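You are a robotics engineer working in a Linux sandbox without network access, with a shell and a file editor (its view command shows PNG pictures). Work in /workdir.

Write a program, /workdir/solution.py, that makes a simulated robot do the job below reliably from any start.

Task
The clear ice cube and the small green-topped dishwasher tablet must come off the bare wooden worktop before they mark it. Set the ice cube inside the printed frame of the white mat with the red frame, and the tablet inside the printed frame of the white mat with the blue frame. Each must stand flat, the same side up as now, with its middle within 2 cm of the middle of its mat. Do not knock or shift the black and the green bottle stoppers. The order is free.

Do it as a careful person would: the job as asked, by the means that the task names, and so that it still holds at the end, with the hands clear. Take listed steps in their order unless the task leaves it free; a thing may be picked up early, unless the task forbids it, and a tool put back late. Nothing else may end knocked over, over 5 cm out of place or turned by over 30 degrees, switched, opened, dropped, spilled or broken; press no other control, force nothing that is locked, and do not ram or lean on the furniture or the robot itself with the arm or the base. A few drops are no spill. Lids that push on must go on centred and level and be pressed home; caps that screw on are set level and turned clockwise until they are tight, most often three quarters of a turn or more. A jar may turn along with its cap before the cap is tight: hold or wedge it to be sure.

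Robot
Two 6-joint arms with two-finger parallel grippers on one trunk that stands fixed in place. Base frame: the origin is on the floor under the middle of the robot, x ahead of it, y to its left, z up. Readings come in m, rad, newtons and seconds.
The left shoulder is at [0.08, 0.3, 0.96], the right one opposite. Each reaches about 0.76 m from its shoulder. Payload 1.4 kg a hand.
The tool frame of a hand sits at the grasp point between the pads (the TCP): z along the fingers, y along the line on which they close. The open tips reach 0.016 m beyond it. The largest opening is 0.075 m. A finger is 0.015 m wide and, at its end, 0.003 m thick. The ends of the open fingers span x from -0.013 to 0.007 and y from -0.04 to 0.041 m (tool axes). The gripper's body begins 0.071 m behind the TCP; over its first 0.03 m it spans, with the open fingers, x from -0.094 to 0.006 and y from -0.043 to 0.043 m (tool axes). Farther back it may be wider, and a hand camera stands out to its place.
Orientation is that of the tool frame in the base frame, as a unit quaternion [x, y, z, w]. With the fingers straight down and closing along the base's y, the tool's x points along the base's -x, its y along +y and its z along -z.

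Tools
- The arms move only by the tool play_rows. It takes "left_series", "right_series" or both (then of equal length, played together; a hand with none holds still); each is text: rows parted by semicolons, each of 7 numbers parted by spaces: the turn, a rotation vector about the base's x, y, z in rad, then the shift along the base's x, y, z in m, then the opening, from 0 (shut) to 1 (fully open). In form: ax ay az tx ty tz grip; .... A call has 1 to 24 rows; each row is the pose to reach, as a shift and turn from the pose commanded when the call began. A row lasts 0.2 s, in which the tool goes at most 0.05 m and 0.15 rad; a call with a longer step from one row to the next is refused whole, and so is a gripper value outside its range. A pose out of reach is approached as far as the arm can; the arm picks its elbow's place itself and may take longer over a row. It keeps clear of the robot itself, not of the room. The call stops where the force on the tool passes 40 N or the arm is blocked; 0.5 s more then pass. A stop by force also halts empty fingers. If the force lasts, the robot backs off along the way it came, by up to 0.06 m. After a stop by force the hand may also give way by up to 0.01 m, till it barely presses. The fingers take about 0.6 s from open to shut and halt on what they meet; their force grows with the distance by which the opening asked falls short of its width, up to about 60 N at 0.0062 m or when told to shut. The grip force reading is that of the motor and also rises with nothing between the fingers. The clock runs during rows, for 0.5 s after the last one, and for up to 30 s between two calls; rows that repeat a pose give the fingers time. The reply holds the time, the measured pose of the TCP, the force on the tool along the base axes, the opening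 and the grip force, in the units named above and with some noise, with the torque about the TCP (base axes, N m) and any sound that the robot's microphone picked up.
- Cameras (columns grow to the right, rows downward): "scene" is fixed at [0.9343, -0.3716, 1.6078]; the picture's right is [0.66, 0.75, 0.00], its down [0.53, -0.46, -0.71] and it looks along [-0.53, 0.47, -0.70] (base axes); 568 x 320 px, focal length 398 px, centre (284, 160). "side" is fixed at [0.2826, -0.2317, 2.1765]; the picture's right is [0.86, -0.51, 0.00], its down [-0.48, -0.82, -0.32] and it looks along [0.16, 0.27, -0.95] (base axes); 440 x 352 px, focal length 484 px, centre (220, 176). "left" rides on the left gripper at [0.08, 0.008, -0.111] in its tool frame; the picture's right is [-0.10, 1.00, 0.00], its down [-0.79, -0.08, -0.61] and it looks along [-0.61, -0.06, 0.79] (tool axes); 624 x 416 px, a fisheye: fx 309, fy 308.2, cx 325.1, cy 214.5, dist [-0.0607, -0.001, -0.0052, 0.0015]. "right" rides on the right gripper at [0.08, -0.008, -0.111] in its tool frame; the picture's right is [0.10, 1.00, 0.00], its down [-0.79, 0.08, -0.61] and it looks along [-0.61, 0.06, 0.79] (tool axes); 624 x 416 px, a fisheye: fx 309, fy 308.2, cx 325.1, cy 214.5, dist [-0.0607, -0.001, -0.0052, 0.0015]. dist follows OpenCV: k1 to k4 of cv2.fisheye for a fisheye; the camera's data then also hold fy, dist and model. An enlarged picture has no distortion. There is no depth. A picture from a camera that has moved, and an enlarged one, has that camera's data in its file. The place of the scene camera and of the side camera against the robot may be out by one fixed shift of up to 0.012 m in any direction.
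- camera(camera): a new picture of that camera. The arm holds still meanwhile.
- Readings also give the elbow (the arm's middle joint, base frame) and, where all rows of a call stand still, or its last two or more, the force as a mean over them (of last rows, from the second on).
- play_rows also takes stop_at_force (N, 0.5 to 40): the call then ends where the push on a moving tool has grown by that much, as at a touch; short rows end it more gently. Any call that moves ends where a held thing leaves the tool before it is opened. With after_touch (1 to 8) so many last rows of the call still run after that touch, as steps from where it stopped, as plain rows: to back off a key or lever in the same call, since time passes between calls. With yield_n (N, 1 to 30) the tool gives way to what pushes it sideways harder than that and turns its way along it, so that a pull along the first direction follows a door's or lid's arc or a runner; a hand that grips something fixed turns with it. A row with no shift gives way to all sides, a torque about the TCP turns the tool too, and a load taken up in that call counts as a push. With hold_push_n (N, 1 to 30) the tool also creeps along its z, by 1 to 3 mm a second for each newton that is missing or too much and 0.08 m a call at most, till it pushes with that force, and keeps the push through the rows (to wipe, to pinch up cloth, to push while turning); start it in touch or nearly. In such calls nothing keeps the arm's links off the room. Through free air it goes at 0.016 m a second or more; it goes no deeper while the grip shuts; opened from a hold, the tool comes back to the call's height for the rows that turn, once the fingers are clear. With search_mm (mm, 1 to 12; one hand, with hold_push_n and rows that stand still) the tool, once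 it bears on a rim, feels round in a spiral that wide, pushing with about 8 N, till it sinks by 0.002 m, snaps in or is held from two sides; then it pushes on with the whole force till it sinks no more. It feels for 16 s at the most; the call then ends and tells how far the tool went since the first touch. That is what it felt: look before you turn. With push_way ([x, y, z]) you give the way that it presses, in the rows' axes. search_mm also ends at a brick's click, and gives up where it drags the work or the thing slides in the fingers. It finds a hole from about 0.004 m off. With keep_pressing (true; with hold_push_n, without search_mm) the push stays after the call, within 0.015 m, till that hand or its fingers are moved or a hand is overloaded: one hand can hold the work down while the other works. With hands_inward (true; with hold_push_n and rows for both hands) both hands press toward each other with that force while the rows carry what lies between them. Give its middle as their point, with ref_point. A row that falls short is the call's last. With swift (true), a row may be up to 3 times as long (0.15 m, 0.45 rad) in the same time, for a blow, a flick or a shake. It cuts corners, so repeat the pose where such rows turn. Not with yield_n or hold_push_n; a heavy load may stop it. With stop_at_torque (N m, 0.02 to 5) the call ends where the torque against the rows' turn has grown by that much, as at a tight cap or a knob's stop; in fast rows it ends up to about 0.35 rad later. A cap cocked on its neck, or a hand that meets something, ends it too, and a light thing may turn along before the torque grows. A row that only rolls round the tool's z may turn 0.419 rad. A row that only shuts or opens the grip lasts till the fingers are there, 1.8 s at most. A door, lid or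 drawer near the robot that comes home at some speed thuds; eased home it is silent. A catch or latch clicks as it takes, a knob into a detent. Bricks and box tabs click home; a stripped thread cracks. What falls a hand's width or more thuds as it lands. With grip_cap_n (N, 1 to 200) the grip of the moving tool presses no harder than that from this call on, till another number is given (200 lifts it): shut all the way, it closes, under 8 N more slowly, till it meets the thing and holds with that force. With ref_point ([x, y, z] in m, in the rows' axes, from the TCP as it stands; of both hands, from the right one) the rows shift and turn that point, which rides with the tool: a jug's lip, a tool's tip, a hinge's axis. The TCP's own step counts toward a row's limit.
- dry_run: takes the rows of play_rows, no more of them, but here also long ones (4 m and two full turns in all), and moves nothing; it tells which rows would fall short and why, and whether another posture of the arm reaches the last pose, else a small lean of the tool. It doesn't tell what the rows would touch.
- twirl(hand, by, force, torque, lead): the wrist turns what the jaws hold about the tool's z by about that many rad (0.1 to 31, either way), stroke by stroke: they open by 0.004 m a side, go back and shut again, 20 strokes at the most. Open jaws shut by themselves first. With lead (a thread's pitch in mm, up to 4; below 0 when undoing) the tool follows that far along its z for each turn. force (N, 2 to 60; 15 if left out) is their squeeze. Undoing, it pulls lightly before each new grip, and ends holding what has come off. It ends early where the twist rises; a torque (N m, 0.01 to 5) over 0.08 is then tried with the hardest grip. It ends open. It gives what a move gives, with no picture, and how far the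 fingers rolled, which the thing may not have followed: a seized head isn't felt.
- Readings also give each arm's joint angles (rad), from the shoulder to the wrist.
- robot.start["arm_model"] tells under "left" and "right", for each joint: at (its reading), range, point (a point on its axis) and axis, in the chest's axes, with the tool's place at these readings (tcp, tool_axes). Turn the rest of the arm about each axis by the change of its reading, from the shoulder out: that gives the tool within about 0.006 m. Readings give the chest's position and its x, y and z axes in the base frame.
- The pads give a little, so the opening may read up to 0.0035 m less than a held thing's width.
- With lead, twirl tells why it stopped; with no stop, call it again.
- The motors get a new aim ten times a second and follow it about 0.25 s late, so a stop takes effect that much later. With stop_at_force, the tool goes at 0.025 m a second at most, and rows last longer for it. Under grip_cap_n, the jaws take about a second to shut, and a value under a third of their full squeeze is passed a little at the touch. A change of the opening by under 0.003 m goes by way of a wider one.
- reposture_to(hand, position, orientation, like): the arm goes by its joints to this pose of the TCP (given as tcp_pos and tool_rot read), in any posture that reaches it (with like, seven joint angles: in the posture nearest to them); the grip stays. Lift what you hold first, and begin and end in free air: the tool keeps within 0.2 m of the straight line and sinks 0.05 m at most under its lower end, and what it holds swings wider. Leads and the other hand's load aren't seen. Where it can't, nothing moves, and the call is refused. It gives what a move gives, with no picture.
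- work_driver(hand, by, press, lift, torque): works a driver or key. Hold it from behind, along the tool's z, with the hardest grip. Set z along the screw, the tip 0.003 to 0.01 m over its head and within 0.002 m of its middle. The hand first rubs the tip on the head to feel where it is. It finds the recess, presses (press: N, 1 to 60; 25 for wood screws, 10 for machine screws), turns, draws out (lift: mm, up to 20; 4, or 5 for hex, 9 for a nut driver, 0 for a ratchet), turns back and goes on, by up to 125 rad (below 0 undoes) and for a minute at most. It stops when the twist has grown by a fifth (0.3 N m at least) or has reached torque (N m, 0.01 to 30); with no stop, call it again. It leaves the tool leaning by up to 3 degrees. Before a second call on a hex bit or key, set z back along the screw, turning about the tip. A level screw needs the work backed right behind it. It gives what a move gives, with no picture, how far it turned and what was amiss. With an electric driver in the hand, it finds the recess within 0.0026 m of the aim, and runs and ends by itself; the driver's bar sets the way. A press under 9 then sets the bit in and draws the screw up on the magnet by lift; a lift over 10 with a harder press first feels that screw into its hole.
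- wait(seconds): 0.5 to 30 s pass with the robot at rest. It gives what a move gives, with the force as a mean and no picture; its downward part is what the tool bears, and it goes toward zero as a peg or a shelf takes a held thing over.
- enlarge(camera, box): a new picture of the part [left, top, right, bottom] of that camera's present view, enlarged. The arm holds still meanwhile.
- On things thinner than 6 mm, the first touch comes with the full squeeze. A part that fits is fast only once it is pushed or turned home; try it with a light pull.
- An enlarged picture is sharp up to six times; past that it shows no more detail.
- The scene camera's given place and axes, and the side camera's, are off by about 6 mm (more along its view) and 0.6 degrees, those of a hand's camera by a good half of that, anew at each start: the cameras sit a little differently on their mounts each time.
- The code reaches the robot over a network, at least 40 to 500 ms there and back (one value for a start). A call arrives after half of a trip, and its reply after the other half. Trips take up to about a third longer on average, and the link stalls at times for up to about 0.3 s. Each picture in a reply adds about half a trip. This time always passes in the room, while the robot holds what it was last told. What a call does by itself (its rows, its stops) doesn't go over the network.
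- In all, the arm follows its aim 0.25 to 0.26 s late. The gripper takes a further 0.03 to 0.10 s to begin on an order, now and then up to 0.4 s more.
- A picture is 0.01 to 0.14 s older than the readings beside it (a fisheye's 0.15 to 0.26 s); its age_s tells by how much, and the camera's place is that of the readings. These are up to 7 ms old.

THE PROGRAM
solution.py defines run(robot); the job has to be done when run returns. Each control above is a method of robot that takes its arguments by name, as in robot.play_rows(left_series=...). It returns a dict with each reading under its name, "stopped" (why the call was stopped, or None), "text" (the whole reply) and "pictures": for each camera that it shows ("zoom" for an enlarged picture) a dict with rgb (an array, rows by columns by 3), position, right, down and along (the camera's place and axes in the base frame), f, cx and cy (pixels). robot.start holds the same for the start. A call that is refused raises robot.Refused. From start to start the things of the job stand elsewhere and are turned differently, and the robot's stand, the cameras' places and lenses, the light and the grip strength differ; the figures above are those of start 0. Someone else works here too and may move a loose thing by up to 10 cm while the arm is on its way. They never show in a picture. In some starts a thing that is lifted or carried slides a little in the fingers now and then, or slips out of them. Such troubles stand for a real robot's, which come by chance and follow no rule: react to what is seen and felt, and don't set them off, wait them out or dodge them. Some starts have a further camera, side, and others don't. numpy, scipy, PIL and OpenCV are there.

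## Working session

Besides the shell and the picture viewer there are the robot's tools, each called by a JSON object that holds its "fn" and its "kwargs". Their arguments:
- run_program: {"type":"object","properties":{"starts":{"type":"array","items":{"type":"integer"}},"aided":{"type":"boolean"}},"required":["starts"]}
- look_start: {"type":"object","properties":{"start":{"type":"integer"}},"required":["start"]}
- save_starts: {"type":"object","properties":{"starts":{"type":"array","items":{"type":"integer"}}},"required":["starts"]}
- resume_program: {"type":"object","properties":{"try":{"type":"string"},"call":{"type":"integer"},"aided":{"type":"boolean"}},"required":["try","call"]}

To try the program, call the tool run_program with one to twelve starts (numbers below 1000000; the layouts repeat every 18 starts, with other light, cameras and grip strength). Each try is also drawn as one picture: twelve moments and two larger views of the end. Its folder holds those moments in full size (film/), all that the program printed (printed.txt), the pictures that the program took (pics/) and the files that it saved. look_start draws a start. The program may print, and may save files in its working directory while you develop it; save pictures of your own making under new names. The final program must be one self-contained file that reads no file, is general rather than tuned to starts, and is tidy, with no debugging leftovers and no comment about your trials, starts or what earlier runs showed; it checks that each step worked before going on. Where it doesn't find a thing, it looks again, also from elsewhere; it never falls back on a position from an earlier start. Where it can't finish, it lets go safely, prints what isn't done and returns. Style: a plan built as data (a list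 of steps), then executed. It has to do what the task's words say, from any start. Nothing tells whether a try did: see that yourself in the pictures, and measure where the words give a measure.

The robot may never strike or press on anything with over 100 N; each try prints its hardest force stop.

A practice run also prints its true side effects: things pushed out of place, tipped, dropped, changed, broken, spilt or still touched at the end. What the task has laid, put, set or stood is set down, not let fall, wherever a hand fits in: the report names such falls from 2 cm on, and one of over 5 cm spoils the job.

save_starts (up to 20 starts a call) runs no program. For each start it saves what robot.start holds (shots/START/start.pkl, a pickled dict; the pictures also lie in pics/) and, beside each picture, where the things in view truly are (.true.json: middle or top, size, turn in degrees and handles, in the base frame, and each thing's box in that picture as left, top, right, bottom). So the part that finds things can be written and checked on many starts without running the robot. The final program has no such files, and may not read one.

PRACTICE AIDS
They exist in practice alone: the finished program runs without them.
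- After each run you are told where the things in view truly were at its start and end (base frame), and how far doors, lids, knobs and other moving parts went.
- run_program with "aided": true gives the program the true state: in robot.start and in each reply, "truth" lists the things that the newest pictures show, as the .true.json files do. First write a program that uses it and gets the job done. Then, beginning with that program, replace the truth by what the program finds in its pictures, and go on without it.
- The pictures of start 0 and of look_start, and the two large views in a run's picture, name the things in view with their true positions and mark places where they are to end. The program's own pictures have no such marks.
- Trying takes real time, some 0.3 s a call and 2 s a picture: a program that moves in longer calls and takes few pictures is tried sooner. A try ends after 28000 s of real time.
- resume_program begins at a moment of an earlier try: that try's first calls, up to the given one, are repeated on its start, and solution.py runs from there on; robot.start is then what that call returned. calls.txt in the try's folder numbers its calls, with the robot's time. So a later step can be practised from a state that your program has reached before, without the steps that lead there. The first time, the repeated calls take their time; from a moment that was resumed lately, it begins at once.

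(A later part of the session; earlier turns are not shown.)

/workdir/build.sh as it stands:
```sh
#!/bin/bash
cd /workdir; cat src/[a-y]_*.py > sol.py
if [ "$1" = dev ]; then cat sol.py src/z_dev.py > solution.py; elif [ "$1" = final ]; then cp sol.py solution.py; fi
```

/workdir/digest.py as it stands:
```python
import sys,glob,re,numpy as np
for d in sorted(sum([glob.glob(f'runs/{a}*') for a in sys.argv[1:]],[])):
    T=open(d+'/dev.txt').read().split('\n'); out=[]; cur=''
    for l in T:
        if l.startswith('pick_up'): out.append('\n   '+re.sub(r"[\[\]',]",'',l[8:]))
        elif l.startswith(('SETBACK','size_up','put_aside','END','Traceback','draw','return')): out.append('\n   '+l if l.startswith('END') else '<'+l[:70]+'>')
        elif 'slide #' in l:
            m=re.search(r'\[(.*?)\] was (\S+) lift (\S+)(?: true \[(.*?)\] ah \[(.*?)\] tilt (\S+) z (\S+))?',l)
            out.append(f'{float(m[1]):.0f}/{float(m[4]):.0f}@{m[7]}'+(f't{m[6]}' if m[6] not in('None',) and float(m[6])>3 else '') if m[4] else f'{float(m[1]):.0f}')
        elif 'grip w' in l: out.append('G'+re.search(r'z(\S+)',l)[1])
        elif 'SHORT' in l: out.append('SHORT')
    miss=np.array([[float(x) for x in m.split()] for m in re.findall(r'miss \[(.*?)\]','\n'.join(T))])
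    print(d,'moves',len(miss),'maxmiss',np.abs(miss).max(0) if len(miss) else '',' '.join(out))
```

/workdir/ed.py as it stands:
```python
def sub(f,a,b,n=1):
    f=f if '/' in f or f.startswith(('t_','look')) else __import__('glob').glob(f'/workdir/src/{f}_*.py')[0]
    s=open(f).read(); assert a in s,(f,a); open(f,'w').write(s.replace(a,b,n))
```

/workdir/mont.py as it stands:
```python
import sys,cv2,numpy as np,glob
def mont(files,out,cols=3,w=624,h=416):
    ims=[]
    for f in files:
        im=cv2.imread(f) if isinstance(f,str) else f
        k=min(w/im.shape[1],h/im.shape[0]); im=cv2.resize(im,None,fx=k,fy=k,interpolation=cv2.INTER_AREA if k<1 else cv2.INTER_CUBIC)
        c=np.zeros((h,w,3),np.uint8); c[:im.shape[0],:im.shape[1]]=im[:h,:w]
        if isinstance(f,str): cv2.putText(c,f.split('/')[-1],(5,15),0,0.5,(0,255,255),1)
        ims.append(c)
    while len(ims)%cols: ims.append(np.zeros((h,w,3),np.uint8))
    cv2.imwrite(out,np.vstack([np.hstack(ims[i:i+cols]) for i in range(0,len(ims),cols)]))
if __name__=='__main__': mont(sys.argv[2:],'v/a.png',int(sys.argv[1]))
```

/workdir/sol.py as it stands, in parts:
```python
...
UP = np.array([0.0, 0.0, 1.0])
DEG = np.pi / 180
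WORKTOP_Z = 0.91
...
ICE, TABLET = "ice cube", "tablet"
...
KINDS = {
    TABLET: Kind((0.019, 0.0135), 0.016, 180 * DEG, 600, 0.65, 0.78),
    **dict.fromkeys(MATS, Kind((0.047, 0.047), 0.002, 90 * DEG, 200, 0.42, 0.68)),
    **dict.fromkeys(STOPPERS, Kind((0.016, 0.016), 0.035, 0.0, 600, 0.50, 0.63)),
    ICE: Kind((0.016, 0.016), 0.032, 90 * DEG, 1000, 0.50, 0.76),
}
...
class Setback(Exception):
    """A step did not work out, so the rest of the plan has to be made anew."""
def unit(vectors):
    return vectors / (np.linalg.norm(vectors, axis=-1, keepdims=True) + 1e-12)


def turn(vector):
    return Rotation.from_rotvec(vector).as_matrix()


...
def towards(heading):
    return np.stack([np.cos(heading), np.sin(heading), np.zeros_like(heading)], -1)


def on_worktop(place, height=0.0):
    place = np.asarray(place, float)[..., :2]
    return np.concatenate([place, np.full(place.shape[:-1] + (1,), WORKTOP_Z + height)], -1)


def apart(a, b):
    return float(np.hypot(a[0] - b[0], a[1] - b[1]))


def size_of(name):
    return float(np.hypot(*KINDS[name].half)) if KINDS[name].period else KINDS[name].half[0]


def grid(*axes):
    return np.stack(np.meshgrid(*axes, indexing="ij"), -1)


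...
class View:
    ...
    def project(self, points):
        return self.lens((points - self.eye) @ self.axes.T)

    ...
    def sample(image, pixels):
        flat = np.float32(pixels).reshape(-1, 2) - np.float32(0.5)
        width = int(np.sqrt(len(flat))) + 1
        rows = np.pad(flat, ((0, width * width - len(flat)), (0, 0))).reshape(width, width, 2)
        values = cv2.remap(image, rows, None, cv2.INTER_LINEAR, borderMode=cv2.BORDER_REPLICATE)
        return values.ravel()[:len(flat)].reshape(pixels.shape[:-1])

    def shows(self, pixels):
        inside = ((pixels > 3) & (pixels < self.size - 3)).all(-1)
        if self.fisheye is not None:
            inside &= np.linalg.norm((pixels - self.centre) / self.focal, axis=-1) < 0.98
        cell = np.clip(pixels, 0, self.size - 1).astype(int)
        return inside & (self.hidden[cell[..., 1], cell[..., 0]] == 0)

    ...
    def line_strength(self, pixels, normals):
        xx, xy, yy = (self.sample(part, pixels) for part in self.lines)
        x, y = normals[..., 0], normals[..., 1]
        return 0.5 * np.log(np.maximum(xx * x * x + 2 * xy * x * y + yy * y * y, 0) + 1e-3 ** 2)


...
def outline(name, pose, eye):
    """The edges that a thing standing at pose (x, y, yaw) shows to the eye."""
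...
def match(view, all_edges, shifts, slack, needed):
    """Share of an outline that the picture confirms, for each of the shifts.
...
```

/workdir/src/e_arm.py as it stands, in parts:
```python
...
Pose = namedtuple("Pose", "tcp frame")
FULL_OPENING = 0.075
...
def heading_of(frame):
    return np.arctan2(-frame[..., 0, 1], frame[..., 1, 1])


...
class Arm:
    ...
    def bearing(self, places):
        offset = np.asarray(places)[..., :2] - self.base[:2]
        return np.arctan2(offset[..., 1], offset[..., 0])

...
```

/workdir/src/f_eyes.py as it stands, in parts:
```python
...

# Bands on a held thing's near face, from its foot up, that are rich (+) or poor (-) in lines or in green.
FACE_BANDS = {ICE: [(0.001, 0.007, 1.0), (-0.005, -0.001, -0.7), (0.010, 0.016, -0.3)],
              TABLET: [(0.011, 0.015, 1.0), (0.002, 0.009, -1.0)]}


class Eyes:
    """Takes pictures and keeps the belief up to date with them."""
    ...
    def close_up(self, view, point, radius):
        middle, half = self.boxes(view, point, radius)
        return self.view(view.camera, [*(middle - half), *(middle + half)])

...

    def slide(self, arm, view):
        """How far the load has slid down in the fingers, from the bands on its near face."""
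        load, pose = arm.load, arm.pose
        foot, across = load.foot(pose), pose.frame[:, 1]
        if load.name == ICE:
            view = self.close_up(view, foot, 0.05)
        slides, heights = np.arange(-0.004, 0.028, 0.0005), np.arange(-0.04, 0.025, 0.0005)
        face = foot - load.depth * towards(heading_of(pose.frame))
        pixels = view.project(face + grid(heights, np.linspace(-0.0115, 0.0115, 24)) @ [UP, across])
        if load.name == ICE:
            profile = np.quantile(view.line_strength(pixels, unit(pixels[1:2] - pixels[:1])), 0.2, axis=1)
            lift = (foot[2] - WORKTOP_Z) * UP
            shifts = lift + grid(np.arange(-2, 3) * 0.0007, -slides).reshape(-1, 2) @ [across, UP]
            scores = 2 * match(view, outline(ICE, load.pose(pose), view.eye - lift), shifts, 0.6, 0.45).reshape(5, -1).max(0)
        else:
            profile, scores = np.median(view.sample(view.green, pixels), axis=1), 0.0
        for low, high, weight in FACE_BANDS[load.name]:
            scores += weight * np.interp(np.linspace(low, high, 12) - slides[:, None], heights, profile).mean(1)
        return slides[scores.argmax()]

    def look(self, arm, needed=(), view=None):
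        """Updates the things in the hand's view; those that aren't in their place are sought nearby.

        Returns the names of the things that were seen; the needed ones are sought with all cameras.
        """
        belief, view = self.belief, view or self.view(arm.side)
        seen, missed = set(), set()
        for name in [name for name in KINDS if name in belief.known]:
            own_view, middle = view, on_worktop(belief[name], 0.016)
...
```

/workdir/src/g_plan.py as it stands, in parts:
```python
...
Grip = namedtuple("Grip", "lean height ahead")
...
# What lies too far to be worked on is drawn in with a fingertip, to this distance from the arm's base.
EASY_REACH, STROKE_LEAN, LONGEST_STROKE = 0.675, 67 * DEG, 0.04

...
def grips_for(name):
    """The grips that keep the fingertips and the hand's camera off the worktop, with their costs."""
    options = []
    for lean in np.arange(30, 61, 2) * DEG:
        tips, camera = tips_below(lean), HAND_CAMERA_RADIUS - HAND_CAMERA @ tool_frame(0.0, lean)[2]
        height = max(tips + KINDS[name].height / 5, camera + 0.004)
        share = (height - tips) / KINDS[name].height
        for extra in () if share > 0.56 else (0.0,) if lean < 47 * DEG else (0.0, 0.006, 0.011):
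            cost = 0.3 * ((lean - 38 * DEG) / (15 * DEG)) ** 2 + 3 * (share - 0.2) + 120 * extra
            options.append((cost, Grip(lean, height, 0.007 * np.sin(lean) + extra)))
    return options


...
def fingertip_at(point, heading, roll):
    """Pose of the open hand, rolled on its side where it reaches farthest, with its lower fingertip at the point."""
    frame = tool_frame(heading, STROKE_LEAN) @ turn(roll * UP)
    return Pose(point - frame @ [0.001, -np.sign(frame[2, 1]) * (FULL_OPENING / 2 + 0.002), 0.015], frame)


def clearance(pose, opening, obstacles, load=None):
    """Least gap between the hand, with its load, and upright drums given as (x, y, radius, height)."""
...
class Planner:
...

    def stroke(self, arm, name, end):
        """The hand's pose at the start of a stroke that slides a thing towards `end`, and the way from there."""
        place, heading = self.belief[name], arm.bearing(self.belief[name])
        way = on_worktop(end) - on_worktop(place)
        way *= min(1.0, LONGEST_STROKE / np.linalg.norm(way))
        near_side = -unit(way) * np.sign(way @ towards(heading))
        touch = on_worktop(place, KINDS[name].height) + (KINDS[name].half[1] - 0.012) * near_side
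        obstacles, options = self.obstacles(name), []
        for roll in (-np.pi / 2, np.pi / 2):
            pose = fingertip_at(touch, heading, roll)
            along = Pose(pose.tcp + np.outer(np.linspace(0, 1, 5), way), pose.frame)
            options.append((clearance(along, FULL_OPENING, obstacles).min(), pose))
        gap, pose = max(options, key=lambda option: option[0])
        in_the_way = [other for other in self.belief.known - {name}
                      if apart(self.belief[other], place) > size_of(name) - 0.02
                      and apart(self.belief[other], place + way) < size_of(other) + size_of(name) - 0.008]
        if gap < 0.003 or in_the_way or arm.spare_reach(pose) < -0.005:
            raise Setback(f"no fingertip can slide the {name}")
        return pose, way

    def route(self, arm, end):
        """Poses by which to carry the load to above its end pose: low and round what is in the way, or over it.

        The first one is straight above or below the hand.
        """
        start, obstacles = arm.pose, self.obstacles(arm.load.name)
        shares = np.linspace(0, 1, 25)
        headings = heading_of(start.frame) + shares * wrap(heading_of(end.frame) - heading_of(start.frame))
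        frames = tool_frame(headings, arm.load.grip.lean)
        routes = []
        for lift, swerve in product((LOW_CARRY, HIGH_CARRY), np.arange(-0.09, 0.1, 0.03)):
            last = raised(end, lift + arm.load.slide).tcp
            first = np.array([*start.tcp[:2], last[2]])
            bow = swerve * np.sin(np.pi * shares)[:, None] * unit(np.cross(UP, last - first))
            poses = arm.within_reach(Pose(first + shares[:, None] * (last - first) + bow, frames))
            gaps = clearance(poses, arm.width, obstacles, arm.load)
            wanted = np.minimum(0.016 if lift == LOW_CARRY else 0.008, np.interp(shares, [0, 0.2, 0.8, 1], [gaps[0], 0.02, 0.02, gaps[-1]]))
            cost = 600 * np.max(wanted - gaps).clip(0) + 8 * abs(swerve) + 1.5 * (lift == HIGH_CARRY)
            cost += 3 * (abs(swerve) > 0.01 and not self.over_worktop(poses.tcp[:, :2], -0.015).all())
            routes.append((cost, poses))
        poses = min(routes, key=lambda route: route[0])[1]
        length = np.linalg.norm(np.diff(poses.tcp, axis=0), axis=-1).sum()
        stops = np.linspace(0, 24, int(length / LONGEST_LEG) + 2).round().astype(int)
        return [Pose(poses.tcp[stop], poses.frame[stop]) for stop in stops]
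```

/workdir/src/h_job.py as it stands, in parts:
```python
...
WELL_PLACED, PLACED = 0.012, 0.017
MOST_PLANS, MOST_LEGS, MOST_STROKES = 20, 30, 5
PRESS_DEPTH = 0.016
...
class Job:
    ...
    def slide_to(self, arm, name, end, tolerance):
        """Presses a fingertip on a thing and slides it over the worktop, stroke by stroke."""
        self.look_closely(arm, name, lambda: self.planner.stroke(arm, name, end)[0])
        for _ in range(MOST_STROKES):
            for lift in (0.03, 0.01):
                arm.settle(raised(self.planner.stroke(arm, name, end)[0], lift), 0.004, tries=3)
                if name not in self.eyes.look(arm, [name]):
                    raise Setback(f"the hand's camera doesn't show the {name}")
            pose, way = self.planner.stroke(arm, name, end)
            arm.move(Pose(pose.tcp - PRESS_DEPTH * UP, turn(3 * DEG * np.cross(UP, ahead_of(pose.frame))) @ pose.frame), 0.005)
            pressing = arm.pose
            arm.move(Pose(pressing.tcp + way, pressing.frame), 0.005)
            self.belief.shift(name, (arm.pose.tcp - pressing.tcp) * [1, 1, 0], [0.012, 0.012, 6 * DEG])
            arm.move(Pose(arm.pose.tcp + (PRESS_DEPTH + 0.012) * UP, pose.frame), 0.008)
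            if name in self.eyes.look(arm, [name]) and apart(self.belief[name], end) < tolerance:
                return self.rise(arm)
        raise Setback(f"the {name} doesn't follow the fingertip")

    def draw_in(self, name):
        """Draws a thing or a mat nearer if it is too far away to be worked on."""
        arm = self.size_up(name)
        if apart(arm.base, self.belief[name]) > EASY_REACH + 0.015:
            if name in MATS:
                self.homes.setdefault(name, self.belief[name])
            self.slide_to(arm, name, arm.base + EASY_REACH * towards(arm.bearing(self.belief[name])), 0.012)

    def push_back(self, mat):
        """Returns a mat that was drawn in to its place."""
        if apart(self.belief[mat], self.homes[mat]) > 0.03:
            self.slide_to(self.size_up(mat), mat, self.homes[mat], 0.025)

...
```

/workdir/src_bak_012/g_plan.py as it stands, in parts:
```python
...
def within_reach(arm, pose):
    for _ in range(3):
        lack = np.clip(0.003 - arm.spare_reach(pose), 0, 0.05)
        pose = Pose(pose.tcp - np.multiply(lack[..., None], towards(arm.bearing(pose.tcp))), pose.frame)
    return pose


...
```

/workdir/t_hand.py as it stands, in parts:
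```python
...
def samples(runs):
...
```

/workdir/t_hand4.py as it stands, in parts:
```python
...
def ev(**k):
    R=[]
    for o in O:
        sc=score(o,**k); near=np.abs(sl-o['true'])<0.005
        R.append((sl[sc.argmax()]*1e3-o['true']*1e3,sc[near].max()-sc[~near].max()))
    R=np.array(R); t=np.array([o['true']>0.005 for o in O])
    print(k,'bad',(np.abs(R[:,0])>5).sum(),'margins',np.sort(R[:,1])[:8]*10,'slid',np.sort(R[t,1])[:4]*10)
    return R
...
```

View /workdir/v/a.png

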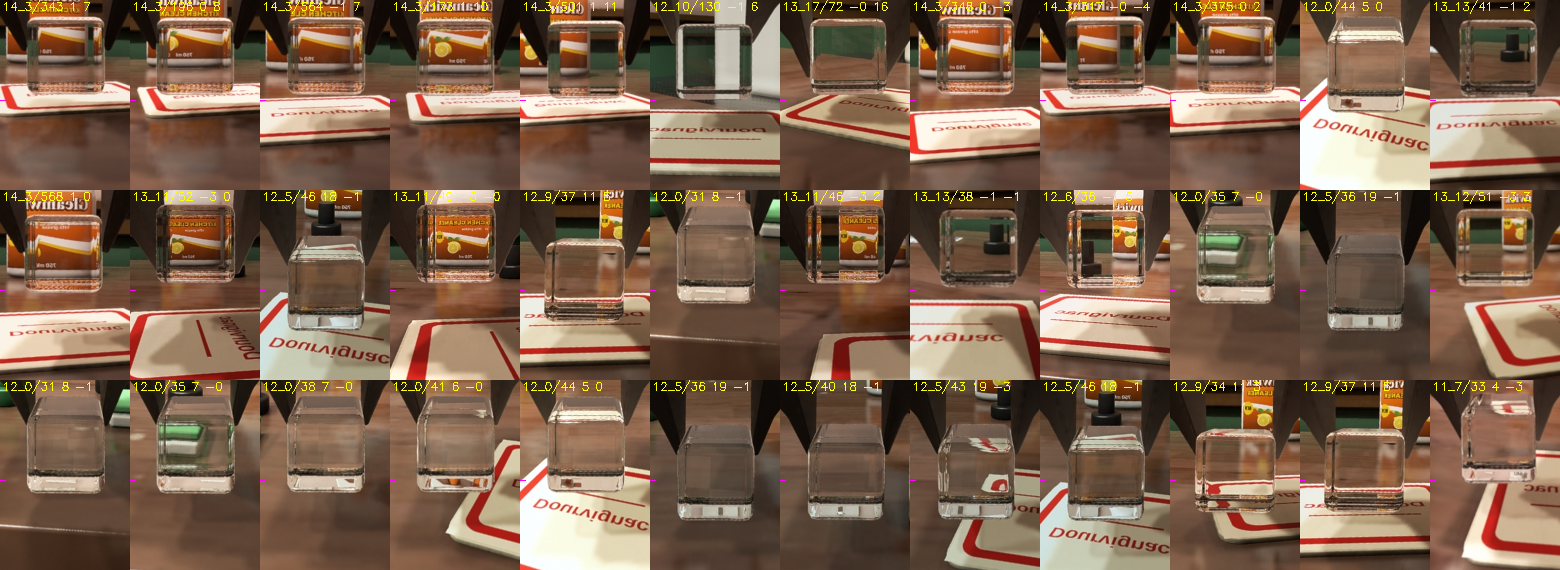

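```bash
cd /workdir; cat > t_hand5.py <<'E'
from t_hand4 import *
for k in (1,2,3):
  for out in (0,0.2,0.35,0.5):
    for vert in (0,0.3,0.6): ev(k=k,out=out,vert=vert)
E
python t_hand5.py
```

```text
{'k': 1, 'out': 0, 'vert': 0} bad 8 margins [-11.8 -11.6 -10.9  -8.7  -6.8  -6.5  -3.9  -1.6] slid [2.5 4.4 4.5 4.6]
{'k': 1, 'out': 0, 'vert': 0.3} bad 6 margins [-5.8 -4.2 -3.8 -3.7 -3.  -2.   0.5  1.1] slid [1.1 4.  6.  8.3]
{'k': 1, 'out': 0, 'vert': 0.6} bad 3 margins [-7.5 -1.3 -0.7  2.7  2.8  3.3  3.9  4.3] slid [-1.3  5.2  5.3  8.6]
{'k': 1, 'out': 0.2, 'vert': 0} bad 7 margins [-9.4 -7.3 -5.  -4.6 -4.  -0.3 -0.2  0.3] slid [3.7 4.3 4.3 5. ]
{'k': 1, 'out': 0.2, 'vert': 0.3} bad 2 margins [-2.2 -0.9  0.1  0.8  1.1  2.   3.   3.1] slid [2.  4.7 5.4 6.7]
{'k': 1, 'out': 0.2, 'vert': 0.6} bad 2 margins [-4.7 -1.5  1.9  2.8  3.4  6.   6.2  6.7] slid [-1.5  1.9  7.5  8.4]
{'k': 1, 'out': 0.35, 'vert': 0} bad 5 margins [-7.3 -4.6 -1.8 -1.5 -0.7  0.2  0.7  1.4] slid [1.4 3.2 4.2 4.6]
{'k': 1, 'out': 0.35, 'vert': 0.3} bad 1 margins [-0.1  0.4  1.1  2.5  2.9  3.4  3.8  4.2] slid [-0.1  2.5  4.3  7.4]
{'k': 1, 'out': 0.35, 'vert': 0.6} bad 3 margins [-2.7 -1.8 -1.   1.7  3.4  5.3  5.5  7.6] slid [-1.8 -1.   7.9  8.3]
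{'k': 1, 'out': 0.5, 'vert': 0} bad 3 margins [-4.2 -2.  -1.5  0.3  0.7  1.2  1.6  1.7] slid [-1.5  2.7  2.9  4.1]
{'k': 1, 'out': 0.5, 'vert': 0.3} bad 2 margins [-3.  -0.7  2.7  3.1  3.2  3.3  4.3  4.9] slid [-3.  -0.7  4.9  7.2]
{'k': 1, 'out': 0.5, 'vert': 0.6} bad 4 margins [-4.5 -4.2 -2.8 -0.6  2.3  3.2  4.3  4.4] slid [-4.5 -4.2  8.   8.5]
{'k': 2, 'out': 0, 'vert': 0} bad 7 margins [-13.3  -8.3  -7.5  -7.4  -7.   -4.   -1.2   0.6] slid [2.1 4.2 4.4 4.4]
{'k': 2, 'out': 0, 'vert': 0.3} bad 6 margins [-3.2 -2.7 -1.7 -0.7 -0.2 -0.1  0.1  0.7] slid [-0.7  5.2  5.5  8.5]
{'k': 2, 'out': 0, 'vert': 0.6} bad 2 margins [-4.  -1.   1.8  4.   5.5  5.6  6.5  6.7] slid [-1.   5.6  6.5  6.7]
{'k': 2, 'out': 0.2, 'vert': 0} bad 7 margins [-9.  -4.7 -3.3 -2.7 -1.2 -0.7 -0.6  3. ] slid [3.  3.7 4.3 6. ]
{'k': 2, 'out': 0.2, 'vert': 0.3} bad 1 margins [-0.5  0.3  1.6  2.4  2.5  3.6  4.5  4.7] slid [-0.5  4.5  7.   9.7]
{'k': 2, 'out': 0.2, 'vert': 0.6} bad 2 margins [-1.6 -1.3  4.2  5.4  7.3  7.3  8.1  8.3] slid [-1.6  4.2  7.3 12. ]
{'k': 2, 'out': 0.35, 'vert': 0} bad 4 margins [-5.9 -2.1 -0.2 -0.2  0.7  1.   3.2  3.8] slid [3.2 3.8 4.2 5.5]
{'k': 2, 'out': 0.35, 'vert': 0.3} bad 0 margins [0.5 3.  4.2 4.6 4.8 5.2 5.5 5.7] slid [0.5 4.2 5.2 9.4]
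{'k': 2, 'out': 0.35, 'vert': 0.6} bad 1 margins [-2.1  0.8  1.6  2.6  7.9  8.1  8.1  8.3] slid [-2.1  1.6  7.9 11.7]
{'k': 2, 'out': 0.5, 'vert': 0} bad 1 margins [-3.   0.3  0.6  1.1  2.6  2.9  3.1  3.8] slid [1.1 2.6 4.1 5. ]
{'k': 2, 'out': 0.5, 'vert': 0.3} bad 1 margins [-0.4  2.6  3.1  4.8  5.7  6.   6.6  7. ] slid [-0.4  2.6  4.8  8.9]
{'k': 2, 'out': 0.5, 'vert': 0.6} bad 3 margins [-2.1 -2.  -0.9  2.8  4.6  6.   6.2  7.9] slid [-2.  -0.9  8.5 11.4]
{'k': 3, 'out': 0, 'vert': 0} bad 9 margins [-11.9  -7.3  -6.1  -5.9  -5.7  -1.2  -0.9  -0.3] slid [-0.2  4.3  4.4  6.2]
{'k': 3, 'out': 0, 'vert': 0.3} bad 5 margins [-1.2 -0.7 -0.4 -0.4 -0.2  1.5  3.2  3.5] slid [-0.4  5.1  7.4  8.7]
{'k': 3, 'out': 0, 'vert': 0.6} bad 2 margins [-0.7 -0.6  4.4  5.3  5.9  6.5  6.9  7.9] slid [-0.7  5.9  6.5  8.7]
{'k': 3, 'out': 0.2, 'vert': 0} bad 7 margins [-7.6 -2.2 -2.  -1.4 -0.9 -0.4 -0.1  0.9] slid [0.9 3.6 4.3 6.9]
{'k': 3, 'out': 0.2, 'vert': 0.3} bad 1 margins [-1.1  2.9  3.1  3.7  4.1  4.4  5.9  6.2] slid [-1.1  4.4  7.2  9.6]
{'k': 3, 'out': 0.2, 'vert': 0.6} bad 1 margins [-1.3  2.   4.4  7.3  8.   8.2  8.4  9.4] slid [-1.3  4.4  7.3 14.1]
{'k': 3, 'out': 0.35, 'vert': 0} bad 2 margins [-4.7 -0.1  0.5  1.   1.1  1.8  2.   3.1] slid [2.  3.1 4.2 6.4]
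{'k': 3, 'out': 0.35, 'vert': 0.3} bad 1 margins [-1.5  4.2  5.1  5.6  6.   6.2  6.8  7.4] slid [-1.5  4.2  6.2  9.5]
{'k': 3, 'out': 0.35, 'vert': 0.6} bad 1 margins [-1.8  3.3  3.7  3.9  7.9  9.   9.2 10.6] slid [-1.8  3.3  7.9 13.8]
{'k': 3, 'out': 0.5, 'vert': 0} bad 1 margins [-1.8  0.3  2.   2.6  3.1  3.2  4.1  4.2] slid [2.6 3.1 4.1 5.8]
{'k': 3, 'out': 0.5, 'vert': 0.3} bad 1 margins [-0.4  4.2  4.8  5.6  6.1  6.8  7.8  8.2] slid [-0.4  4.8  5.6  9.4]
{'k': 3, 'out': 0.5, 'vert': 0.6} bad 2 margins [-2.2 -1.   1.7  5.4  5.7  8.1  8.5  9.7] slid [-2.2  1.7  8.5 12.3]
```

```bash
cd /workdir; cp -r src src_bak_014; cat > /tmp/e1.py <<'E'
from ed import sub
sub('f','''# Bands on a held thing's near face, from its foot up, that are rich (+) or poor (-) in lines or in green.
FACE_BANDS = {ICE: [(0.001, 0.007, 1.0), (-0.005, -0.001, -0.7), (0.010, 0.016, -0.3)],
              TABLET: [(0.011, 0.015, 1.0), (0.002, 0.009, -1.0)]}

''','''# Slides in the fingers that are tried, and the grid on which a held thing's near face is read.
SLIDES = np.arange(-0.004, 0.028, 0.0005)
FACE_HEIGHTS, FACE_WIDTHS = np.arange(-0.04, 0.025, 0.0005), np.linspace(-0.026, 0.026, 105)


def band(profile, low, high):
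    """Mean of a profile over the face between these heights above the thing's foot, for each of the slides."""
    return np.interp(np.linspace(low, high, 12) - SLIDES[:, None], FACE_HEIGHTS, profile).mean(1)


def strips(face, inner, outer):
    """Profiles of the two upright strips between these distances from the middle of the face."""
    return np.array([face[:, (side * FACE_WIDTHS > inner) & (side * FACE_WIDTHS < outer)].mean(1) for side in (-1, 1)])


def tablet_scores(view, pixels):
    """The tablet's face is green above and white below."""
    green = np.median(view.sample(view.green, pixels[:, np.abs(FACE_WIDTHS) < 0.012]), axis=1)
    return band(green, 0.011, 0.015) - band(green, 0.002, 0.009)


def ice_scores(view, pixels):
    """The ice has level lines near its foot that don't run on beside it, and upright edges that end there."""
    level = view.line_strength(pixels, unit(pixels[1:2] - pixels[:1]))
    upright = view.line_strength(pixels, unit(pixels[:, 1:2] - pixels[:, :1]))
    lines = np.quantile(level[:, np.abs(FACE_WIDTHS) < 0.012], 0.2, axis=1) - 0.4 * strips(level, 0.019, 0.026).max(0)
    edges = (strips(upright, 0.0125, 0.0165) - strips(upright, 0.019, 0.023)).min(0)
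    return (band(lines, 0.001, 0.007) - 0.7 * band(lines, -0.005, -0.001) - 0.3 * band(lines, 0.010, 0.016)
            + 0.3 * (band(edges, 0.002, 0.010) - band(edges, -0.009, -0.001)))

''')
s=open('src/f_eyes.py').read()
a=s.index('    def slide(self'); b=s.index('    def look(self')
s=s[:a]+'''    def slide(self, arm, view):
        """How far the load has slid down in the fingers, from what its near face shows."""
        load, pose = arm.load, arm.pose
        foot, across = load.foot(pose), pose.frame[:, 1]
        face = foot - load.depth * towards(heading_of(pose.frame)) + grid(FACE_HEIGHTS, FACE_WIDTHS) @ [UP, across]
        if load.name == TABLET:
            return SLIDES[tablet_scores(view, view.project(face)).argmax()]
        view, lift = self.close_up(view, foot, 0.05), (foot[2] - WORKTOP_Z) * UP
        shifts = lift + grid(np.arange(-2, 3) * 0.0007, -SLIDES).reshape(-1, 2) @ [across, UP]
        fits = match(view, outline(ICE, load.pose(pose), view.eye - lift), shifts, 0.6, 0.45).reshape(5, -1).max(0)
        unchanged = SLIDES < load.slide + 0.003
        return SLIDES[np.argmax(ice_scores(view, view.project(face)) + 2.5 * fits + 0.15 * unchanged)]

'''+s[b:]
open('src/f_eyes.py','w').write(s)
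sub('g','''        for extra in () if share > 0.56 else (0.0,) if lean < 47 * DEG else (0.0, 0.006, 0.011):
            cost = 0.3 * ((lean - 38 * DEG) / (15 * DEG)) ** 2 + 3 * (share - 0.2) + 120 * extra
            options.append((cost, Grip(lean, height, 0.007 * np.sin(lean) + extra)))
''','''        if share < 0.56:
            cost = 0.3 * ((lean - 38 * DEG) / (15 * DEG)) ** 2 + 3 * (share - 0.2)
            options.append((cost, Grip(lean, height, 0.007 * np.sin(lean))))
''')
sub('g','EASY_REACH, STROKE_LEAN, LONGEST_STROKE = 0.675, 67 * DEG, 0.04','EASY_REACH, STROKE_LEAN = 0.67, 67 * DEG\nLONGEST_DRAW, LONGEST_PUSH, RUN_UP = 0.05, 0.025, 0.007')
s=open('src/g_plan.py').read()
a=s.index('    def stroke(self'); b=s.index('    def route(self')
s=s[:a]+'''    def stroke(self, arm, name, end):
        """The hand's pose at the start of a stroke that slides a thing towards `end`, and the way from there.

        The fingertip pushes a thing away by its edge, and draws it nearer by bearing on its top.
        """
        place, heading = self.belief[name], arm.bearing(self.belief[name])
        forward, distance = unit(on_worktop(end) - on_worktop(place)), apart(end, place)
        to_edge = 1 / np.max(np.abs(forward @ turn(place[2] * UP))[:2] / KINDS[name].half)
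        if forward @ towards(heading) > 0:
            touch, way = on_worktop(place) - (to_edge + RUN_UP) * forward, (RUN_UP + min(distance, LONGEST_PUSH)) * forward
        else:
            touch, way = on_worktop(place, KINDS[name].height), min(1.5 * distance, LONGEST_DRAW) * forward
        obstacles, options = self.obstacles(name), []
        beside = [obstacle for obstacle in obstacles if apart(obstacle, place) > KINDS[name].half[0]]
        for roll in (-np.pi / 2, np.pi / 2):
            wanted = fingertip_at(touch, heading, roll)
            pose = arm.within_reach(wanted, 0.006)
            along = Pose(pose.tcp + np.outer(np.linspace(0, 1, 5), way), pose.frame)
            gap = min(clearance(pose, FULL_OPENING, obstacles), clearance(along, FULL_OPENING, beside).min())
            if gap > 0.003 and apart(pose.tcp, wanted.tcp) < to_edge - 0.003:
                options.append((gap, pose))
        if not options or any(apart(other, place + way) < other[2] + size_of(name) - 0.008 for other in beside):
            raise Setback(f"no fingertip can slide the {name}")
        return max(options, key=lambda option: option[0])[1], way

'''+s[b:]
open('src/g_plan.py','w').write(s)
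sub('h','MOST_PLANS, MOST_LEGS, MOST_STROKES = 20, 30, 5','MOST_PLANS, MOST_LEGS, MOST_STROKES = 20, 30, 10')
sub('h','''(arm.pose.tcp - pressing.tcp) * [1, 1, 0], [0.012''','''(arm.pose.tcp - pressing.tcp) * [0.6, 0.6, 0], [0.012''')
sub('h','''EASY_REACH + 0.015:''','''EASY_REACH + 0.01:''')
sub('h','''towards(arm.bearing(self.belief[name])), 0.012)''','''towards(arm.bearing(self.belief[name])), 0.008)''')
sub('h','''self.homes[mat], 0.025)''','''self.homes[mat], 0.02)''')
E
PYTHONPATH=. python /tmp/e1.py; ./build.sh dev; cat > t_hand6.py <<'E'
from t_hand import *
import types
S=samples(sorted(glob.glob('runs/01[2-9]_*'))+sorted(glob.glob('runs/02*'))+['runs/011_start7']); E={ICE:[],TABLET:[]}
for s in S:
    e=types.SimpleNamespace(close_up=lambda *a: s['view']); arm=types.SimpleNamespace(load=s['load'],pose=s['pose'])
    E[s['load'].name].append((Eyes.slide(e,arm,s['view'])-s['true'])*1e3)
for k,e in E.items(): print(k,len(e),np.sort(e)[[0,1,2,3,len(e)//2,-4,-3,-2,-1]].round(1))
E
python t_hand6.py; python t_plan.py 3 0 11 13
```

```text
ice cube 111 [-5.5 -3.6 -3.  -2.6 -0.5  2.7  3.2  3.5  4.4]
tablet 96 [-5.6 -5.4 -4.8 -3.5 -0.1  2.9  3.1  3.5  4.1]
3 ice inf | tab 6.9 l l50 ah5 tw278 op64 r16/24 g9/49 via [0.63 0.02] r l52 ah6 tw90 op64 r15/52 g102/158 0.9s
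0 ice 0.2 l l40 ah4 tw0 op58 r28/130 g30/111 | tab 2.2 l l54 ah6 tw180 op53 r111/12 g30/16 0.4s
11 ice 2.6 l l56 ah6 tw-8 op58 r10/160 g19/25 | tab 0.4 l l44 ah5 tw0 op53 r106/27 g128/89 0.4s
13 ice 0.4 l l48 ah5 tw270 op58 r28/189 g96/198 | tab 1.4 r l52 ah6 tw0 op53 r178/12 g164/37 0.4s
```

{"fn": "run_program", "kwargs": {"starts": [3,21], "aided": true}}

```text
start 3: the program ran to its end; ended at 269 s after 215 calls; force stops 0; side effects: none; picture: runs/015_start3/film.png
truly, at the start (base frame, m): ice cube middle [0.619, 0.181, 0.926], turned 76.0 degrees; beer mat middle [0.836, 0.244, 0.911], turned 73.0 degrees; dishwasher tablet middle [0.621, 0.127, 0.918], turned 14.0 degrees; beer mat middle [0.647, -0.082, 0.911], turned -94.0 degrees; bottle stopper middle [0.802, 0.027, 0.927], turned 28.0 degrees; bottle stopper middle [0.955, -0.073, 0.927], turned -96.0 degrees
truly, at the end (base frame, m): ice cube middle [0.619, 0.181, 0.926], turned 76.0 degrees; beer mat middle [0.836, 0.244, 0.911], turned 73.0 degrees; dishwasher tablet middle [0.621, 0.127, 0.918], turned 14.0 degrees; beer mat middle [0.647, -0.082, 0.911], turned -94.0 degrees; bottle stopper middle [0.802, 0.027, 0.927], turned 28.0 degrees; bottle stopper middle [0.955, -0.073, 0.927], turned -96.0 degrees
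truly, parts that move: top left service counter drawer slides from 0 (shut) to 475 (open) mm: -0 at the start, -0 to -0 on the way, -0 at the end; spray bottle trigger turns from 0 (shut) to 20 (open) degrees: -0 at the start, -0 to -0 on the way, -0 at the end; second left service counter drawer slides from 0 (shut) to 475 (open) mm: 0 at the start, 0 to 0 on the way, 0 at the end
Setback: the tablet is not where it was.
Setback: the tablet is not where it was.
Setback: the tablet is not where it was.
Setback: the tablet is not where it was.
Setback: the tablet is not where it was.
Setback: the tablet is not where it was.
Setback: the tablet is not where it was.
Setback: the tablet is not where it was.
Setback: the tablet is not where it was.
Setback: the tablet is not where it was.
Setback: the tablet is not where it was.
Setback: the tablet is not where it was.
Setback: the tablet is not where it was.
Setback: the tablet is not where it was.
Setback: the tablet is not where it was.
Setback: the tablet is not where it was.
Setback: the tablet is not where it was.
Setback: the tablet is not where it was.
Setback: the tablet is not where it was.
Setback: the tablet is not where it was.
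Not done: the ice cube is not on the red-framed mat.
Not done: the tablet is not on the blue-framed mat.

start 21: the program ran to its end; ended at 289 s after 229 calls; force stops 0; side effects: none; picture: runs/015_start21/film.png
truly, at the start (base frame, m): ice cube middle [0.619, 0.181, 0.926], turned 76.0 degrees; beer mat middle [0.836, 0.244, 0.911], turned 73.0 degrees; dishwasher tablet middle [0.621, 0.127, 0.918], turned 14.0 degrees; beer mat middle [0.647, -0.082, 0.911], turned -94.0 degrees; bottle stopper middle [0.802, 0.027, 0.927], turned 28.0 degrees; bottle stopper middle [0.955, -0.073, 0.927], turned -96.0 degrees
truly, at the end (base frame, m): ice cube middle [0.826, 0.248, 0.928], turned 99.0 degrees; beer mat middle [0.819, 0.246, 0.911], turned 86.0 degrees; dishwasher tablet middle [0.65, -0.083, 0.92], turned 20.0 degrees; beer mat middle [0.647, -0.082, 0.911], turned -94.0 degrees; bottle stopper middle [0.802, 0.027, 0.927], turned 28.0 degrees; bottle stopper middle [0.955, -0.073, 0.927], turned -96.0 degrees
truly, parts that move: top left service counter drawer slides from 0 (shut) to 475 (open) mm: -0 at the start, -0 to -0 on the way, -0 at the end; spray bottle trigger turns from 0 (shut) to 20 (open) degrees: -0 at the start, -0 to -0 on the way, -0 at the end; second left service counter drawer slides from 0 (shut) to 475 (open) mm: 0 at the start, 0 to 0 on the way, 0 at the end
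Setback: the tablet is not where it was.
The ice cube stands on the red-framed mat.
The tablet stands on the blue-framed mat.
```

```bash
cd /workdir; head -40 runs/015_start3/dev.txt | cut -c1-220; echo; python digest.py 015_start21 | cut -c1-500; grep -n "draw_in\|push_back" runs/015_start21/dev.txt
```

```text
survey []
    survey #8: red-t* 0.91 [-4.0 0.3]0; bluet* 0.99 [-2.4 6.3]0; tablt* 0.97 [-2.6 8.4]-1; stop1* 0.93 [-4.0 6.4]; ice e* 0.75 [-5.0 -6.7]9; stop2* 0.96 [-4.4 5.1]
approach ['left', 'tablet', '']
      t7 move->[397 300 16] miss [0.6 -0.1 0.8][-0.0 -0.6 0.1] F[0 0 -2] w75.2 r99 
      t9 move->[397 299 90] miss [0.9 -0.3 -7.1][0.0 1.3 0.0] F[-5 0 -1] w75.2 r-1000 
      t14 move->[603 175 104] miss [5.2 -1.3 -3.1][-0.3 0.9 0.2] F[-4 -0 -1] w75.2 r1 
    mount [0.2 -3.4 -2.1] 0.51
    look e=[2.0 1.9 0.5][-0.0 1.1 1.8] #13: tablt 0.89 [-2.8 -2.1]-1; red-t 0.80 [-7.0 0.9]0; bluet 0.66 [-3.3 7.0]1; stop1 0.90 [-2.5 6.3]; ice e 0.99 [-2.8 7.4]2
      t18 move->[597 175 104] miss [0.9 0.8 6.1][-0.2 -0.4 -0.2] F[8 1 1] w75.2 r3 
pick_up ['left', 'tablet', ''] cost 3.58 lean 52 h 19 ah 6 tw 278 op 64
      t21 move->[612 149 47] miss [1.1 -0.4 -6.8][0.3 0.4 0.1] F[4 1 2] w64.0 r15 
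      t23 move->[612 149 47] miss [-1.9 0.1 -4.2][0.3 1.0 0.0] F[-1 1 1] w64.0 r16 
      t24 move->[611 149 47] miss [0.8 0.1 5.2][-0.1 -0.4 0.0] F[3 -0 2] w64.0 r17 
    mount [0.0 -3.4 -1.9] 0.61
    look e=[3.7 4.8 0.5][0.0 0.9 2.0] #21: tablt!REJ 0.32 [-2.7 5.3]-1; table MISSED; stop1 0.76 [-1.7 5.6]; ice e 0.90 [-1.4 8.0]2; tablt* 0.97 [-1.4 6.9]-1
SETBACK the tablet is not where it was
approach ['left', 'tablet', '']
      t29 move->[609 160 80] miss [0.7 -2.4 -2.6][-0.3 0.1 -0.2] F[-6 -0 -2] w64.0 r2 
      t31 move->[604 175 104] miss [8.7 -1.6 2.5][-0.3 -0.7 0.2] F[-3 -1 -3] w75.1 r3 
    mount [0.0 -3.4 -1.9] 0.61
    look e=[3.5 3.8 0.3][0.2 0.9 2.1] #25: tablt 0.83 [-1.3 7.2]-1; bluet 0.61 [-2.1 5.8]0; stop1 0.89 [-0.6 4.8]; ice e 1.00 [-1.6 8.3]1
pick_up ['left', 'tablet', ''] cost 3.71 lean 52 h 19 ah 6 tw 278 op 64
      t34 move->[613 150 47] miss [-0.1 -0.4 -5.0][0.1 0.3 0.1] F[4 2 2] w63.9 r15 
      t36 move->[614 150 47] miss [-0.7 1.3 -4.5][0.2 0.9 0.1] F[6 1 3] w63.9 r16 
      t38 move->[613 150 47] miss [0.6 -1.7 4.6][-0.2 -0.5 -0.5] F[-7 -1 -2] w63.9 r17 
    mount [-0.2 -3.4 -1.6] 0.61
    look e=[3.6 3.9 0.1][0.2 0.9 2.1] #32: tablt!REJ 0.32 [-1.7 6.4]-1; table MISSED; stop1 0.74 [-0.2 4.2]; ice e 0.86 [-1.5 8.4]1; tablt* 0.96 [-1.5 6.4]-1
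SETBACK the tablet is not where it was
approach ['left', 'tablet', '']
      t43 move->[609 162 82] miss [-0.9 1.2 -0.3][-0.3 -0.1 -0.1] F[-6 0 -1] w63.9 r2 
      t45 move->[604 174 104] miss [7.9 -1.5 7.3][-0.1 -1.1 -0.2] F[-7 -1 -3] w75.1 r4 
    mount [-0.2 -3.4 -1.6] 0.61
    look e=[3.6 3.8 -0.0][0.2 0.9 2.1] #36: tablt 0.75 [-1.5 6.4]-1; bluet 0.61 [-2.4 4.7]0; stop1 0.89 [0.5 3.9]; ice e 0.99 [-1.4 8.6]0
pick_up ['left', 'tablet', ''] cost 3.71 lean 52 h 19 ah 6 tw 278 op 64
      t48 move->[613 150 47] miss [1.0 -0.3 -3.6][0.1 0.4 0.2] F[5 1 1] w63.9 r16 
    mount [-0.2 -3.4 -1.6] 0.61
    look e=[4.7 4.7 -0.8][0.3 0.9 2.2] #41: tablt!REJ 0.36 [-1.7 6.4]-1; table MISSED; stop1 0.78 [0.3 2.7]; ice e 0.94 [-1.7 8.0]0; tablt* 0.96 [-2.1 6.0]-1
SETBACK the tablet is not where it was
approach ['left', 'tablet', '']
      t53 move->[609 161 90] miss [3.0 0.9 -1.2][-0.3 0.4 0.2] F[-6 -0 -3] w63.9 r4 

runs/015_start21 moves 106 maxmiss [127.6   8.8  20.3] 
   left tablet  cost 3.73 lean 52 h 19 ah 6 tw 278 op 64 <SETBACK the tablet is not where it was> 
   right tablet  cost 1.69 lean 54 h 21 ah 6 tw 8 op 53 G20.2 -0/1@14 -1/0@12 -0/-1@14 -1/-2@16 -1/-2@14 -1/-2@16 G20.4 <draw_in ['ice cube']> <size_up ['ice cube']> <draw_in ['red-framed mat']> <size_up ['red-framed mat']> 
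   left ice cube  cost 0.67 lean 54 h 21 ah 6 tw 270 op 58 G21.1 0/1@13 -1/0@19 -0/0@16 2/1@18 -0/0@17 G23.7 <size_up ['red-framed mat']> 
   END t=287.5 calls=229 cpu=24
67:draw_in ['ice cube']
74:draw_in ['red-framed mat']
185:push_back ['red-framed mat']
```

```bash
cd /workdir; python look.py 015_start3 19 -19 32 -30; sed -n 14,26p runs/015_start3/calls.txt; sed -n 1,22p runs/015_start21/dev.txt | cut -c1-200; sed -n 185,240p runs/015_start21/dev.txt | cut -c1-200
```

```text
14 18.4 s play_rows
15 20.9 s play_rows
16 22.7 s play_rows
17 24.4 s play_rows
18 24.6 s camera
19 25.1 s enlarge
20 25.5 s camera
21 25.9 s enlarge
22 29.1 s play_rows
23 30.9 s play_rows
24 31.1 s camera
25 31.6 s enlarge
26 34.5 s play_rows
survey []
    survey #18: red-t* 0.99 [-4.3 -2.1]0; bluet* 0.91 [-2.2 2.3]1; tablt* 0.97 [-3.5 -1.3]-0; stop1* 0.92 [-3.4 0.4]; stop2* 0.96 [-4.7 1.6]; ice e* 0.95 [-10.2 -8.9]-0
approach ['left', 'tablet', '']
      t10 move->[397 301 16] miss [-0.5 0.1 1.6][0.0 -0.5 0.0] F[0 0 -2] w75.4 r100 
      t12 move->[398 302 90] miss [0.1 0.2 -9.1][-0.0 1.3 -0.2] F[-5 -1 -3] w75.4 r-1000 
      t16 move->[601 167 104] miss [5.9 -3.5 -4.3][-0.1 1.0 -0.3] F[-0 1 2] w75.4 r3 
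    mount [1.2 4.3 -2.8] 0.57
    look e=[0.1 -3.8 1.0][-0.9 1.4 1.7] #23: tablt 0.93 [-4.4 -5.4]-0; red-t 0.98 [-2.3 -1.8]0; bluet 0.76 [-1.5 2.1]1; stop1 0.93 [-0.8 2.2]; ice e 0.91 [-4.3 0.7]1
      t20 move->[591 170 104] miss [-0.3 -1.0 14.1][-0.3 -2.0 -0.1] F[5 1 0] w75.4 r2 
pick_up ['left', 'tablet', ''] cost 3.73 lean 52 h 19 ah 6 tw 278 op 64
      t22 move->[611 144 47] miss [0.8 -0.7 -10.9][0.1 0.6 0.2] F[-5 -0 -0] w64.2 r11 
      t24 move->[613 143 47] miss [0.5 -0.2 2.0][0.2 -0.1 -0.1] F[-8 0 -2] w64.2 r12 
    mount [1.7 4.4 -4.0] 0.65
    look e=[0.7 -3.3 1.1][-0.9 1.4 1.7] #34: table MISSED; stop1 0.80 [-2.0 0.9]; ice e 0.69 [-3.9 1.3]1; tablt* 0.96 [-4.3 2.5]-0
SETBACK the tablet is not where it was
approach ['right', 'tablet', '']
park ['left']
      t28 move->[609 153 84] miss [5.7 0.4 -12.4][0.2 1.3 0.2] F[-9 1 -2] w64.2 r2 
      t32 move->[310 300 110] miss [-4.1 -1.4 -3.2][-0.3 0.8 0.3] F[2 -0 2] w64.2 r131 
      t34 move->[397 -300 14] miss [0.8 -0.0 1.4][-0.1 -0.5 -0.0] F[-2 0 -2] w75.2 r101 
      t37 move->[397 -301 90] miss [-0.2 0.6 -5.7][0.1 1.1 0.1] F[-4 1 -2] w75.2 r-1000 
      t41 move->[574 61 106] miss [1.1 0.7 -4.8][-0.5 0.0 0.1] F[-5 -5 -2] w75.2 r14 
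push_back ['red-framed mat']
size_up ['red-framed mat']
      t234 move->[685 251 110] miss [28.6 -3.0 -12.3][-0.3 1.0 -0.2] F[-3 0 -2] w74.7 r2 
    look e=[2.8 -0.4 1.4][-0.9 0.2 2.3] #183: red-t 0.89 [-1.7 1.3]-0; stop1 0.93 [0.5 -2.0]; ice e 0.97 [-2.0 2.0]-0
      t240 move->[640 252 127] miss [-0.6 -1.3 2.0][-0.1 -0.5 -0.2] F[4 0 -0] w74.7 r136 
    look e=[-0.3 0.9 2.3][-0.9 -0.4 2.2] #186: red-t 0.89 [-0.0 -0.2]-0; ice e 0.94 [-0.6 0.4]-0
      t242 move->[666 248 72] miss [2.9 0.7 2.7][0.0 -0.7 0.1] F[-4 0 0] w74.7 r134 
      t244 move->[666 248 72] miss [-0.6 -0.9 -0.3][0.1 0.5 -0.1] F[-6 -0 1] w74.7 r134 
    look e=[0.5 1.4 2.5][-0.8 -0.4 2.2] #190: red-t 0.81 [0.0 0.5]-0; ice e 0.88 [-0.6 0.7]0
      t246 move->[675 248 52] miss [-0.1 0.7 -0.2][-0.2 0.2 0.2] F[-7 -0 2] w74.7 r130 
    look e=[0.2 1.4 2.3][-0.7 -0.3 2.1] #193: red-t 0.89 [0.1 0.4]-0; ice e 0.91 [-0.6 0.5]0
      t249 move->[679 247 26] miss [-3.1 1.2 -16.9][0.0 2.3 0.1] F[-7 0 3] w74.4 r122 
      t251 move->[715 246 43] miss [-1.7 0.2 -0.4][0.4 -0.1 0.2] F[-7 -0 1] w74.5 r89 
      t253 move->[716 246 72] miss [0.3 0.4 14.2][-0.3 -1.8 0.1] F[2 1 -2] w74.3 r83 
    look e=[0.1 3.3 2.6][-0.7 -0.3 2.1] #198: red-t 0.79 [-0.3 -0.7]-1; ice e 0.84 [-1.6 -0.6]-3
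      t256 move->[695 246 72] miss [0.5 -1.2 0.2][-0.3 -0.6 -0.4] F[10 1 -1] w74.3 r103 
    look e=[0.2 2.8 2.5][-0.8 -0.1 2.0] #201: red-t 0.82 [-0.8 -0.3]-1; ice e 0.86 [-1.6 -0.4]-1
      t258 move->[705 246 52] miss [0.5 -0.8 -4.2][0.1 0.7 -0.2] F[-4 -0 -0] w74.3 r101 
      t260 move->[705 246 52] miss [-0.2 -1.5 -1.0][-0.1 0.1 0.1] F[-9 -1 1] w74.3 r100 
    look e=[0.2 1.3 2.5][-0.8 -0.1 2.1] #205: red-t 0.80 [-0.3 -0.5]-1; ice e 0.89 [-0.8 0.0]-0
      t262 move->[709 245 26] miss [-3.0 0.0 -16.8][0.1 2.3 -0.1] F[-7 1 3] w74.2 r94 
      t265 move->[744 246 43] miss [-1.5 0.9 -1.0][-0.1 -0.1 0.2] F[-8 1 2] w74.3 r60 
      t267 move->[746 245 72] miss [1.3 0.2 20.3][0.1 -2.3 -0.0] F[-2 1 -3] w74.9 r57 
    look e=[0.1 3.4 2.8][-0.8 -0.1 2.1] #210: red-t 0.82 [-0.4 -1.0]-0; ice e 0.79 [-1.8 -1.0]-2
      t270 move->[724 247 72] miss [1.4 -1.0 2.8][-0.4 -0.5 -0.2] F[-1 -0 -0] w74.9 r77 
    look e=[0.3 2.7 2.9][-0.8 0.2 2.1] #213: red-t 0.86 [-0.4 -0.2]-1; ice e 0.92 [-0.7 -0.0]-1
      t272 move->[734 248 52] miss [2.3 0.3 -0.7][0.0 -0.3 -0.0] F[-11 0 1] w74.9 r74 
    look e=[0.7 2.7 2.9][-0.8 0.2 2.1] #216: red-t 0.85 [-0.4 0.2]-1; ice e 0.93 [-1.0 0.2]-0
      t275 move->[739 249 26] miss [-2.6 0.3 -16.2][0.0 1.6 0.3] F[-7 -0 2] w74.8 r64 
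      t277 move->[773 248 42] miss [-1.1 2.7 -0.9][0.0 -0.1 0.4] F[-4 0 2] w74.8 r30 
      t279 move->[774 246 71] miss [0.7 0.4 13.6][-0.3 -1.5 -0.0] F[-3 1 -3] w74.9 r29 
    look e=[0.7 3.8 3.0][-0.8 0.2 2.1] #221: red-t 0.83 [-0.7 -1.8]-0; ice e 0.80 [-2.6 -2.9]-1
      t282 move->[763 246 90] miss [0.3 -0.6 2.5][-0.0 -0.5 -0.4] F[7 1 0] w74.9 r30 
park ['left']
      t288 move->[310 300 110] miss [0.2 -0.2 -3.1][0.1 -0.2 -0.5] F[3 1 1] w74.9 r129 
review ['ice cube']
review ['tablet']
END t=287.5 calls=229 cpu=24
```

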